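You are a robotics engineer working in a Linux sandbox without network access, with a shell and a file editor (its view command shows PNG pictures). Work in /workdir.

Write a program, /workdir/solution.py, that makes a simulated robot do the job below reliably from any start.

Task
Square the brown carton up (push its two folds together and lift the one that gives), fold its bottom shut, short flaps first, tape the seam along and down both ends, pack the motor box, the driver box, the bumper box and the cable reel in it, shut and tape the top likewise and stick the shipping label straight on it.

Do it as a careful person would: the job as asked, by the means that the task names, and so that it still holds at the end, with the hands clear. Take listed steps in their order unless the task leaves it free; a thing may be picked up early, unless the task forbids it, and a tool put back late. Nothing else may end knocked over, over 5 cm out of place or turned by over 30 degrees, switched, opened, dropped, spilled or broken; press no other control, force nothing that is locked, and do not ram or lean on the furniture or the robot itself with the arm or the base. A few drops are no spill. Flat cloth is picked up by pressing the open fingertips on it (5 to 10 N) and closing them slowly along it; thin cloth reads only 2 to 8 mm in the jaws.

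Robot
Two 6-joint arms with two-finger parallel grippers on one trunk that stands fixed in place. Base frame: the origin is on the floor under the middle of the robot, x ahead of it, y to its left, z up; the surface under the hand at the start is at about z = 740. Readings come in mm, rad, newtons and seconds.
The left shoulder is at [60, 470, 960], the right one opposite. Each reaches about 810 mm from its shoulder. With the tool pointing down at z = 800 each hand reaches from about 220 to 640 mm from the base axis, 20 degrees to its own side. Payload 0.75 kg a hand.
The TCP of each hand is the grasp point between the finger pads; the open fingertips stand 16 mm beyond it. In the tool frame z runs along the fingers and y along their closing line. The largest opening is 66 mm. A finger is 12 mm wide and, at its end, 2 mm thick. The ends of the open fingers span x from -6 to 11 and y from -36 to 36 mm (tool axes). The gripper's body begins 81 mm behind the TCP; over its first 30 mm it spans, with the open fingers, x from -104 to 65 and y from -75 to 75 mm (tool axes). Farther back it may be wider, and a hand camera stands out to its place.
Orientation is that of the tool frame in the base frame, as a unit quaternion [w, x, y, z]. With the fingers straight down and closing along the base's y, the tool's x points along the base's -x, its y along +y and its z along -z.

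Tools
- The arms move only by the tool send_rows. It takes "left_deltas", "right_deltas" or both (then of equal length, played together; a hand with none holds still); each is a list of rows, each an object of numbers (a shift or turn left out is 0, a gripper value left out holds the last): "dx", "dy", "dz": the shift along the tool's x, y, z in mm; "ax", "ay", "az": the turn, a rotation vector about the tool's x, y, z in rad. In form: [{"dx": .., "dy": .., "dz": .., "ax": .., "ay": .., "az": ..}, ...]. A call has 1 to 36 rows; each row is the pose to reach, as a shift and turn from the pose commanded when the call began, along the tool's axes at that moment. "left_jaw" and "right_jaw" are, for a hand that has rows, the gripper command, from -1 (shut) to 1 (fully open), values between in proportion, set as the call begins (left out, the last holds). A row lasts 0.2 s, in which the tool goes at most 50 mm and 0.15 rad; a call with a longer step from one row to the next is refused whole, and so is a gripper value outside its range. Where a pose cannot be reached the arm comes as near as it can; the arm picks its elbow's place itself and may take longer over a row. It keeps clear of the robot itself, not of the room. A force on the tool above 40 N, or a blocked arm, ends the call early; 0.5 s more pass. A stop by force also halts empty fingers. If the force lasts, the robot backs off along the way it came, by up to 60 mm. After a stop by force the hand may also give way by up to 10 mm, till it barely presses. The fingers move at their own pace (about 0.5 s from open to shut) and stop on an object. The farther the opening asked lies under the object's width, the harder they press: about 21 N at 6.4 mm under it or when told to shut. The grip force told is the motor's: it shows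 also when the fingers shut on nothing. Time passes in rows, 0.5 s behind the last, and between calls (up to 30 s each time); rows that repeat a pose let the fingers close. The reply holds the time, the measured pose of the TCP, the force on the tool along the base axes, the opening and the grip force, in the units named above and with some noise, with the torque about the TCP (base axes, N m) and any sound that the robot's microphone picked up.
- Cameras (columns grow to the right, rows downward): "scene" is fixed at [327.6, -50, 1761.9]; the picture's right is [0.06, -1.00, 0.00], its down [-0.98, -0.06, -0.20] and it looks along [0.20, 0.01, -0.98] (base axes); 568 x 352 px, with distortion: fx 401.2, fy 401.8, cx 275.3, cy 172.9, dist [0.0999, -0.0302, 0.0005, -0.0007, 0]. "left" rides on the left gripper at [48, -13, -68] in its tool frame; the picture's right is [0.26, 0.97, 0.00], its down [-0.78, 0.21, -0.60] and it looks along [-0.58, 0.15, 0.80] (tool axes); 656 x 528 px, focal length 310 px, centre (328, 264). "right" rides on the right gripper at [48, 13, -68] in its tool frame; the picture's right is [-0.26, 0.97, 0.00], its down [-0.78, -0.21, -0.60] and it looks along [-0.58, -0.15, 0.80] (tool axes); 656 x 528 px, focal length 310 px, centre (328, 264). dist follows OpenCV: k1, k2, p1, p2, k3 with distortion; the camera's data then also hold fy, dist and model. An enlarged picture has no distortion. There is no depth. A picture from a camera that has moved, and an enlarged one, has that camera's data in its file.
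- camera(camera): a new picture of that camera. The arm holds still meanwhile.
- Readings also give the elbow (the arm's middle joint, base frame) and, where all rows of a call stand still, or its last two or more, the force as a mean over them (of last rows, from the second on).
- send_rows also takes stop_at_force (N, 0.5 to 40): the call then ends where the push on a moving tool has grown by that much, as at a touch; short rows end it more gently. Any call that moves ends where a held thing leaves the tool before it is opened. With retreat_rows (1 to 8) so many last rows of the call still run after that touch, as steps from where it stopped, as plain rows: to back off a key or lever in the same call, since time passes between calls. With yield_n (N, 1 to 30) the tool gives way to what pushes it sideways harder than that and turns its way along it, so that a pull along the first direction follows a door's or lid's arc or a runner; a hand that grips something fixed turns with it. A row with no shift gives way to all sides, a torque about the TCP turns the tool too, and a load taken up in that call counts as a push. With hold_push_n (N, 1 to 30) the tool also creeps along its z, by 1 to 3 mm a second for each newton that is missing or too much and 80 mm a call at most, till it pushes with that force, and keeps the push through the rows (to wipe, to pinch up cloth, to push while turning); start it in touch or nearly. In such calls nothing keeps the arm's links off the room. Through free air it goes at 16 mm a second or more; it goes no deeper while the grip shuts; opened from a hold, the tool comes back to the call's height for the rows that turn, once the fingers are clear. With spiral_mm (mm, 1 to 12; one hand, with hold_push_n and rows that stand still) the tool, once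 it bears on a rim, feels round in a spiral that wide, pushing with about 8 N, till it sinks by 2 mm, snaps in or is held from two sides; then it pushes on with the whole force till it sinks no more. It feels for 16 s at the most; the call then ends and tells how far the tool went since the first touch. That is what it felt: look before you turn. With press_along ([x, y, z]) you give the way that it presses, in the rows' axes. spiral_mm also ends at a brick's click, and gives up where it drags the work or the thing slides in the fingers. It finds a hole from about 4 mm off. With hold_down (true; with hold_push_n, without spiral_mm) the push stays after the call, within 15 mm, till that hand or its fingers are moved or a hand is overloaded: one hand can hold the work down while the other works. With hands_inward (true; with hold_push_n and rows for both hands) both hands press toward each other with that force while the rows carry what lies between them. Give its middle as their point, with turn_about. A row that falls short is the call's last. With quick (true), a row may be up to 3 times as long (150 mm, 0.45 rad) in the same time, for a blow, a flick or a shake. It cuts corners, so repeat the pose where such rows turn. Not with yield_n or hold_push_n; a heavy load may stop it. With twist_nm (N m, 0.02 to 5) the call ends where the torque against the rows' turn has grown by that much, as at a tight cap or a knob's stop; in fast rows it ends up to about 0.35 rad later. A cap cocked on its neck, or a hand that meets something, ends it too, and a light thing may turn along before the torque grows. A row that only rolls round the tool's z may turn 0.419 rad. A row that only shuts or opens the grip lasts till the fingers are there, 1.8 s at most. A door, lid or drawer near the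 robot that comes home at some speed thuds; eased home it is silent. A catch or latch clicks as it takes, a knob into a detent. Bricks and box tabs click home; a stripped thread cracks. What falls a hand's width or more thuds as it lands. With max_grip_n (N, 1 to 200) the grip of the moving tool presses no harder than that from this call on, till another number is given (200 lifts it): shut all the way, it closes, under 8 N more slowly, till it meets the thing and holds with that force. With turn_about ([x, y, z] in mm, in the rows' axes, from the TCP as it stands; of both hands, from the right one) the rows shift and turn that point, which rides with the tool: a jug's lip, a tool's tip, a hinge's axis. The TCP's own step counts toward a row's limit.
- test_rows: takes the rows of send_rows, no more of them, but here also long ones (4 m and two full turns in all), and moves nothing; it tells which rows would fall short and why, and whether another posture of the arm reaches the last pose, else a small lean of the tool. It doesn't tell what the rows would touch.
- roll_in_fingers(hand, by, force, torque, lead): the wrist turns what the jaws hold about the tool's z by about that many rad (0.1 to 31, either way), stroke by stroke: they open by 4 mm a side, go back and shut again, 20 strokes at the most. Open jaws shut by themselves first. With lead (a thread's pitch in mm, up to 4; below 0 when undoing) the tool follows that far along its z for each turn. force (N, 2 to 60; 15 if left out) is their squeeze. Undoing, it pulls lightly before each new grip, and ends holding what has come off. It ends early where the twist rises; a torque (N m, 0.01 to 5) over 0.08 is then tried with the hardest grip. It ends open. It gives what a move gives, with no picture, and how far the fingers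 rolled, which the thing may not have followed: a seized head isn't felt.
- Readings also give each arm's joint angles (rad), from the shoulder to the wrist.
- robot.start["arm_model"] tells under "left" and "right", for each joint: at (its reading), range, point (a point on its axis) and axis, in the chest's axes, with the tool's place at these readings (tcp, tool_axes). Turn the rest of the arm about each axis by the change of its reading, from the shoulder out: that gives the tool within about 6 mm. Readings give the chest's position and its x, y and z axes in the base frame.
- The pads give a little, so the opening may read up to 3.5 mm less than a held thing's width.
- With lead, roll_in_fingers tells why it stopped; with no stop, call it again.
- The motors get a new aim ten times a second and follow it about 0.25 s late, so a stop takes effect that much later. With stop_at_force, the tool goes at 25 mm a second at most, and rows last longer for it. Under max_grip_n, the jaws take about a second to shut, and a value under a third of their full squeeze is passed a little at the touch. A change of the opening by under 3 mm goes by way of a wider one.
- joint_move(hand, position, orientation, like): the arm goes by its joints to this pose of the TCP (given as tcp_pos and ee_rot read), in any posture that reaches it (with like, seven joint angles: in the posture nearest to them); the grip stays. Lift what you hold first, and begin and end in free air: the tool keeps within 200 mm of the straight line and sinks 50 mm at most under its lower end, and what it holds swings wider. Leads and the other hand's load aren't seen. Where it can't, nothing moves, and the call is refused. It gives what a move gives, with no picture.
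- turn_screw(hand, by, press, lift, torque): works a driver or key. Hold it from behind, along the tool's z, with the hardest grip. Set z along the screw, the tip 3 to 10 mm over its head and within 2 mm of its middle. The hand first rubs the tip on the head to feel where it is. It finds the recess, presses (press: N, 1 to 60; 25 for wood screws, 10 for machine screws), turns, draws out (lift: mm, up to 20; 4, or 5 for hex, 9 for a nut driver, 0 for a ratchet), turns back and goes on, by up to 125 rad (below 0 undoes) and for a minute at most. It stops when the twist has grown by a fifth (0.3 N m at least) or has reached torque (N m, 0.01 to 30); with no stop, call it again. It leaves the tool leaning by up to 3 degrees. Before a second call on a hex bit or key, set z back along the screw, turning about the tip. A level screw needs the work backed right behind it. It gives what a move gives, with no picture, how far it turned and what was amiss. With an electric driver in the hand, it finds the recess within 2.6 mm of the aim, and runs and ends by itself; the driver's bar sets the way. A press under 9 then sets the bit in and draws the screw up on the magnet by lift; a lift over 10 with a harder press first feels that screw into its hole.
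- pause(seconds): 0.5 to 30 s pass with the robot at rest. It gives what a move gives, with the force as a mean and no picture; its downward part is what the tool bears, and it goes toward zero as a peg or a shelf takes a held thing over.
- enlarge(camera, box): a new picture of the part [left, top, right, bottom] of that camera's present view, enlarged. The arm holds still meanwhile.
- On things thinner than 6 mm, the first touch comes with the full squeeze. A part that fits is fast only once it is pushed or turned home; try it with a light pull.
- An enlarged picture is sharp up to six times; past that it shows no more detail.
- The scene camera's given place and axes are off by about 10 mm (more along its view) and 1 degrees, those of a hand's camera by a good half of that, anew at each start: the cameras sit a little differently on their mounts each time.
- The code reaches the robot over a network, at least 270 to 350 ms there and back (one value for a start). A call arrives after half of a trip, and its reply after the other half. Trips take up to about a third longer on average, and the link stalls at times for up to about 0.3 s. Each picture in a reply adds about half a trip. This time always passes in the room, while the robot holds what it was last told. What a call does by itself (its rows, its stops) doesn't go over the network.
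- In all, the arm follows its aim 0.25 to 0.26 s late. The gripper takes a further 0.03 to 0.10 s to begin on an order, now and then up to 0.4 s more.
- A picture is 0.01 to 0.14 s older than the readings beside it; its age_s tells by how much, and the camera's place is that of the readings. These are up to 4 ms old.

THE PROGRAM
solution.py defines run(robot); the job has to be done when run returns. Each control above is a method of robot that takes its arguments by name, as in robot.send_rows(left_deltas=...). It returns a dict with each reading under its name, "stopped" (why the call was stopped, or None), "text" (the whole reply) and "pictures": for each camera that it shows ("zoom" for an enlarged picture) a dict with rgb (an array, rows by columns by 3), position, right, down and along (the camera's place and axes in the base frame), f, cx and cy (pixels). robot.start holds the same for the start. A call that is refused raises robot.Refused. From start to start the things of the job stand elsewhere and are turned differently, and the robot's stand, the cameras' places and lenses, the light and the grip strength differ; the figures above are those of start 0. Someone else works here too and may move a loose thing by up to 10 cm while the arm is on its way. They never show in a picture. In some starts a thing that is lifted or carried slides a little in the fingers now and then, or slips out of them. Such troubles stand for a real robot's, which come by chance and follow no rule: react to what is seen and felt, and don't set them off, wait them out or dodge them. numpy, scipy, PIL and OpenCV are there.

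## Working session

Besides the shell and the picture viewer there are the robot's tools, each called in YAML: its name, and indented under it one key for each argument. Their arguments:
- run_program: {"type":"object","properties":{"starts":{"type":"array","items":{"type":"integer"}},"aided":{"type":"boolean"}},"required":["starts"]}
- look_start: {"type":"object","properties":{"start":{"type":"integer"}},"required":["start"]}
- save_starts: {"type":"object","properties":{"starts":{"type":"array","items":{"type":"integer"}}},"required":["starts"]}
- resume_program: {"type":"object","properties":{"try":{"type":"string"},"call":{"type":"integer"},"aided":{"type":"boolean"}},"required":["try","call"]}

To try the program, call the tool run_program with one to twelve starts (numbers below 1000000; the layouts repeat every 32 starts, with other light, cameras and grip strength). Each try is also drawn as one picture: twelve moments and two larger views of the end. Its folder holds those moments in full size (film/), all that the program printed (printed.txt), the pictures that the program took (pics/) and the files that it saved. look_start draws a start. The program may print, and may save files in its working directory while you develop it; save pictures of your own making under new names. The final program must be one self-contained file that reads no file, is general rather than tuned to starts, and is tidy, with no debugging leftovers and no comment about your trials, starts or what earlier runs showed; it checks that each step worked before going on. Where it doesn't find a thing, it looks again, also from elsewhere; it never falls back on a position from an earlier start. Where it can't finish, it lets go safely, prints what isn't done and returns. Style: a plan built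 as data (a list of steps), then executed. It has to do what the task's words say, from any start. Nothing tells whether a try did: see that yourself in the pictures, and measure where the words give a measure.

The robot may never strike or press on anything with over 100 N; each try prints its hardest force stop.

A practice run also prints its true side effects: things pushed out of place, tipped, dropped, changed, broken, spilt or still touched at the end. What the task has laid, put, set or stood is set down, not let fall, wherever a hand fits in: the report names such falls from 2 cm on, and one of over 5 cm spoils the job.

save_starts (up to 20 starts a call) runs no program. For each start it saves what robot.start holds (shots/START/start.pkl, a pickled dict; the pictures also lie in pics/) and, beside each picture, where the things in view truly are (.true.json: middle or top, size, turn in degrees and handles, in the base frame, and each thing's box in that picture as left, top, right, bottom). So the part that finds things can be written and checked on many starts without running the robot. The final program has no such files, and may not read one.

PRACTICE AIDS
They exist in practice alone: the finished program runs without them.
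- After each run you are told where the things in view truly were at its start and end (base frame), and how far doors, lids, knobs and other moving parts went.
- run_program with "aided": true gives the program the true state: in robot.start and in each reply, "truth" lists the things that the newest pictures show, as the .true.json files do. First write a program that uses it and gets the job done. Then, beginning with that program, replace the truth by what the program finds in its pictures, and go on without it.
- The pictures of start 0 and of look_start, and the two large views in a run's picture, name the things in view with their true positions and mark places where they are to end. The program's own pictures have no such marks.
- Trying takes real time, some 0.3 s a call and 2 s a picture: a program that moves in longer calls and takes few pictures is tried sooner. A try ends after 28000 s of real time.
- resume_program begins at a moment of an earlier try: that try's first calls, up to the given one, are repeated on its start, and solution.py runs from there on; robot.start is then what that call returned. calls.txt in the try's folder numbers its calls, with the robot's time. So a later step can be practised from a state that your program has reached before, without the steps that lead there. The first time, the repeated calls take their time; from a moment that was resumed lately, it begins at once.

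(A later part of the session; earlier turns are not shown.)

```bash
cd /workdir && cat src/[a-y]_*.py | cmp - solution.py && echo same; cat tools/proof.py; O=v/a.png python3 tools/proof.py 095 1142 1122 1125 1128 1130 1144; O=v/b.png python3 tools/proof.py 095 1145 1146 1147 1149 1150 1151; ls -la v/a.png v/b.png
```

```text
same
# proof.py RUN start... : per try, the bottom tape from both ends, the contents, the top tape from both ends, the label
exec(open('/workdir/dev/off.py').read())
ims=[]; w=250
for s in sys.argv[2:]:
    F=[(int(os.path.basename(f).split('_')[0]),os.path.basename(f)[:-4].split('_')[1],f) for f in sorted(glob.glob(f'runs/{sys.argv[1]}_start{s}/pics/*.png'))]
    pairs=[i for i in range(len(F)-1) if F[i][1]=='left' and F[i+1][1]=='right' and F[i+1][0]-F[i][0]<=2]
    top=pairs[-1]; bot=[i for i in pairs if F[top][0]-F[i][0]>140][-1]
    last_left=[i for i in range(bot+2,top) if F[i][1]=='left' and i not in pairs][-1]
    z=[i for i in range(len(F)) if F[i][1]=='zoom']
    inside=last_left if F[last_left-1][1]=='zoom' and F[last_left-2][1]=='scene' else [i for i in z if i>last_left][0]
    lab=[i for i in z if i>top][3]
    for i in (bot,bot+1,inside,top,top+1,lab):
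        im=np.array(Image.open(F[i][2]).convert('RGB'))
        if F[i][1]!='zoom': im=im[0:300,108:548]
        im=cv2.resize(im,(w,int(w*.68)),interpolation=cv2.INTER_AREA); cv2.putText(im,f'{s}:{F[i][0]}',(3,14),0,.45,(255,255,0),1); ims.append(im)
sheet(ims,6,w,os.environ.get('O','/workdir/v/a.png'))
-rw-r--r-- 1 agent agent 2055777 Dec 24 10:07 v/b.pngls: cannot access 'v/a.png': No such file or directory
```

```bash
cd /workdir && ls -la v | tail -20; grep -n "def sheet" -A14 dev/off.py
```

```text
total 10676
drwxr-xr-x  2 agent agent    4096 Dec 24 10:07 .
drwxr-xr-x 11 agent agent    4096 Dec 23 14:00 ..
-rw-r--r--  1 agent agent 4551592 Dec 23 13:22 all0.png
-rw-r--r--  1 agent agent 4310525 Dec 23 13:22 all1.png
-rw-r--r--  1 agent agent 2055777 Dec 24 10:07 b.png
20:def sheet(ims, cols, w, out='/workdir/v/a.png'):
21-    ims = [np.dstack([np.uint8(np.clip(i, 0, 1) * 255)] * 3) if i.ndim == 2 else i for i in ims]
22-    ims = [cv2.resize(i, (w, i.shape[0] * w // i.shape[1]), interpolation=cv2.INTER_AREA) for i in ims]
23-    rows = [ims[i:i + cols] for i in range(0, len(ims), cols)]
24-    W = np.zeros((sum(max(len(i) for i in r) for r in rows), w * cols, 3), np.uint8); y = 0
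25-    for r in rows:
26-        for k, i in enumerate(r): W[y:y + len(i), k * w:k * w + w] = i
27-        y += max(len(i) for i in r)
28-    Image.fromarray(W).save(out)
29-def true_flat(T):
30-    t = T['brown carton inside']; return flat_pose(*t['top'][:2], TABLE, t['yaw'] + 90) @ pose((42, 0, 0))
31-os.system('rm -f /workdir/v/a.png')
32-def mkview(rig, s):
33-    r = s['reading']; v = View(s['camera'], s['picture'], {h: np.delete(r[h + '_joint angles'], 2) for h in HANDS}, {h: r[h + '_width'] for h in HANDS}); v.rgb = s['picture']['rgb']; v.truth = {t['name']: t for t in s.get('truth') or []}
34-    return rig.develop(v)
```

```bash
cd /workdir && O=v/c.png python3 tools/proof.py 095 1142 1122 1125 1128 1130 1144; ls v
```

```text
all0.png
all1.png
b.png
c.png
```

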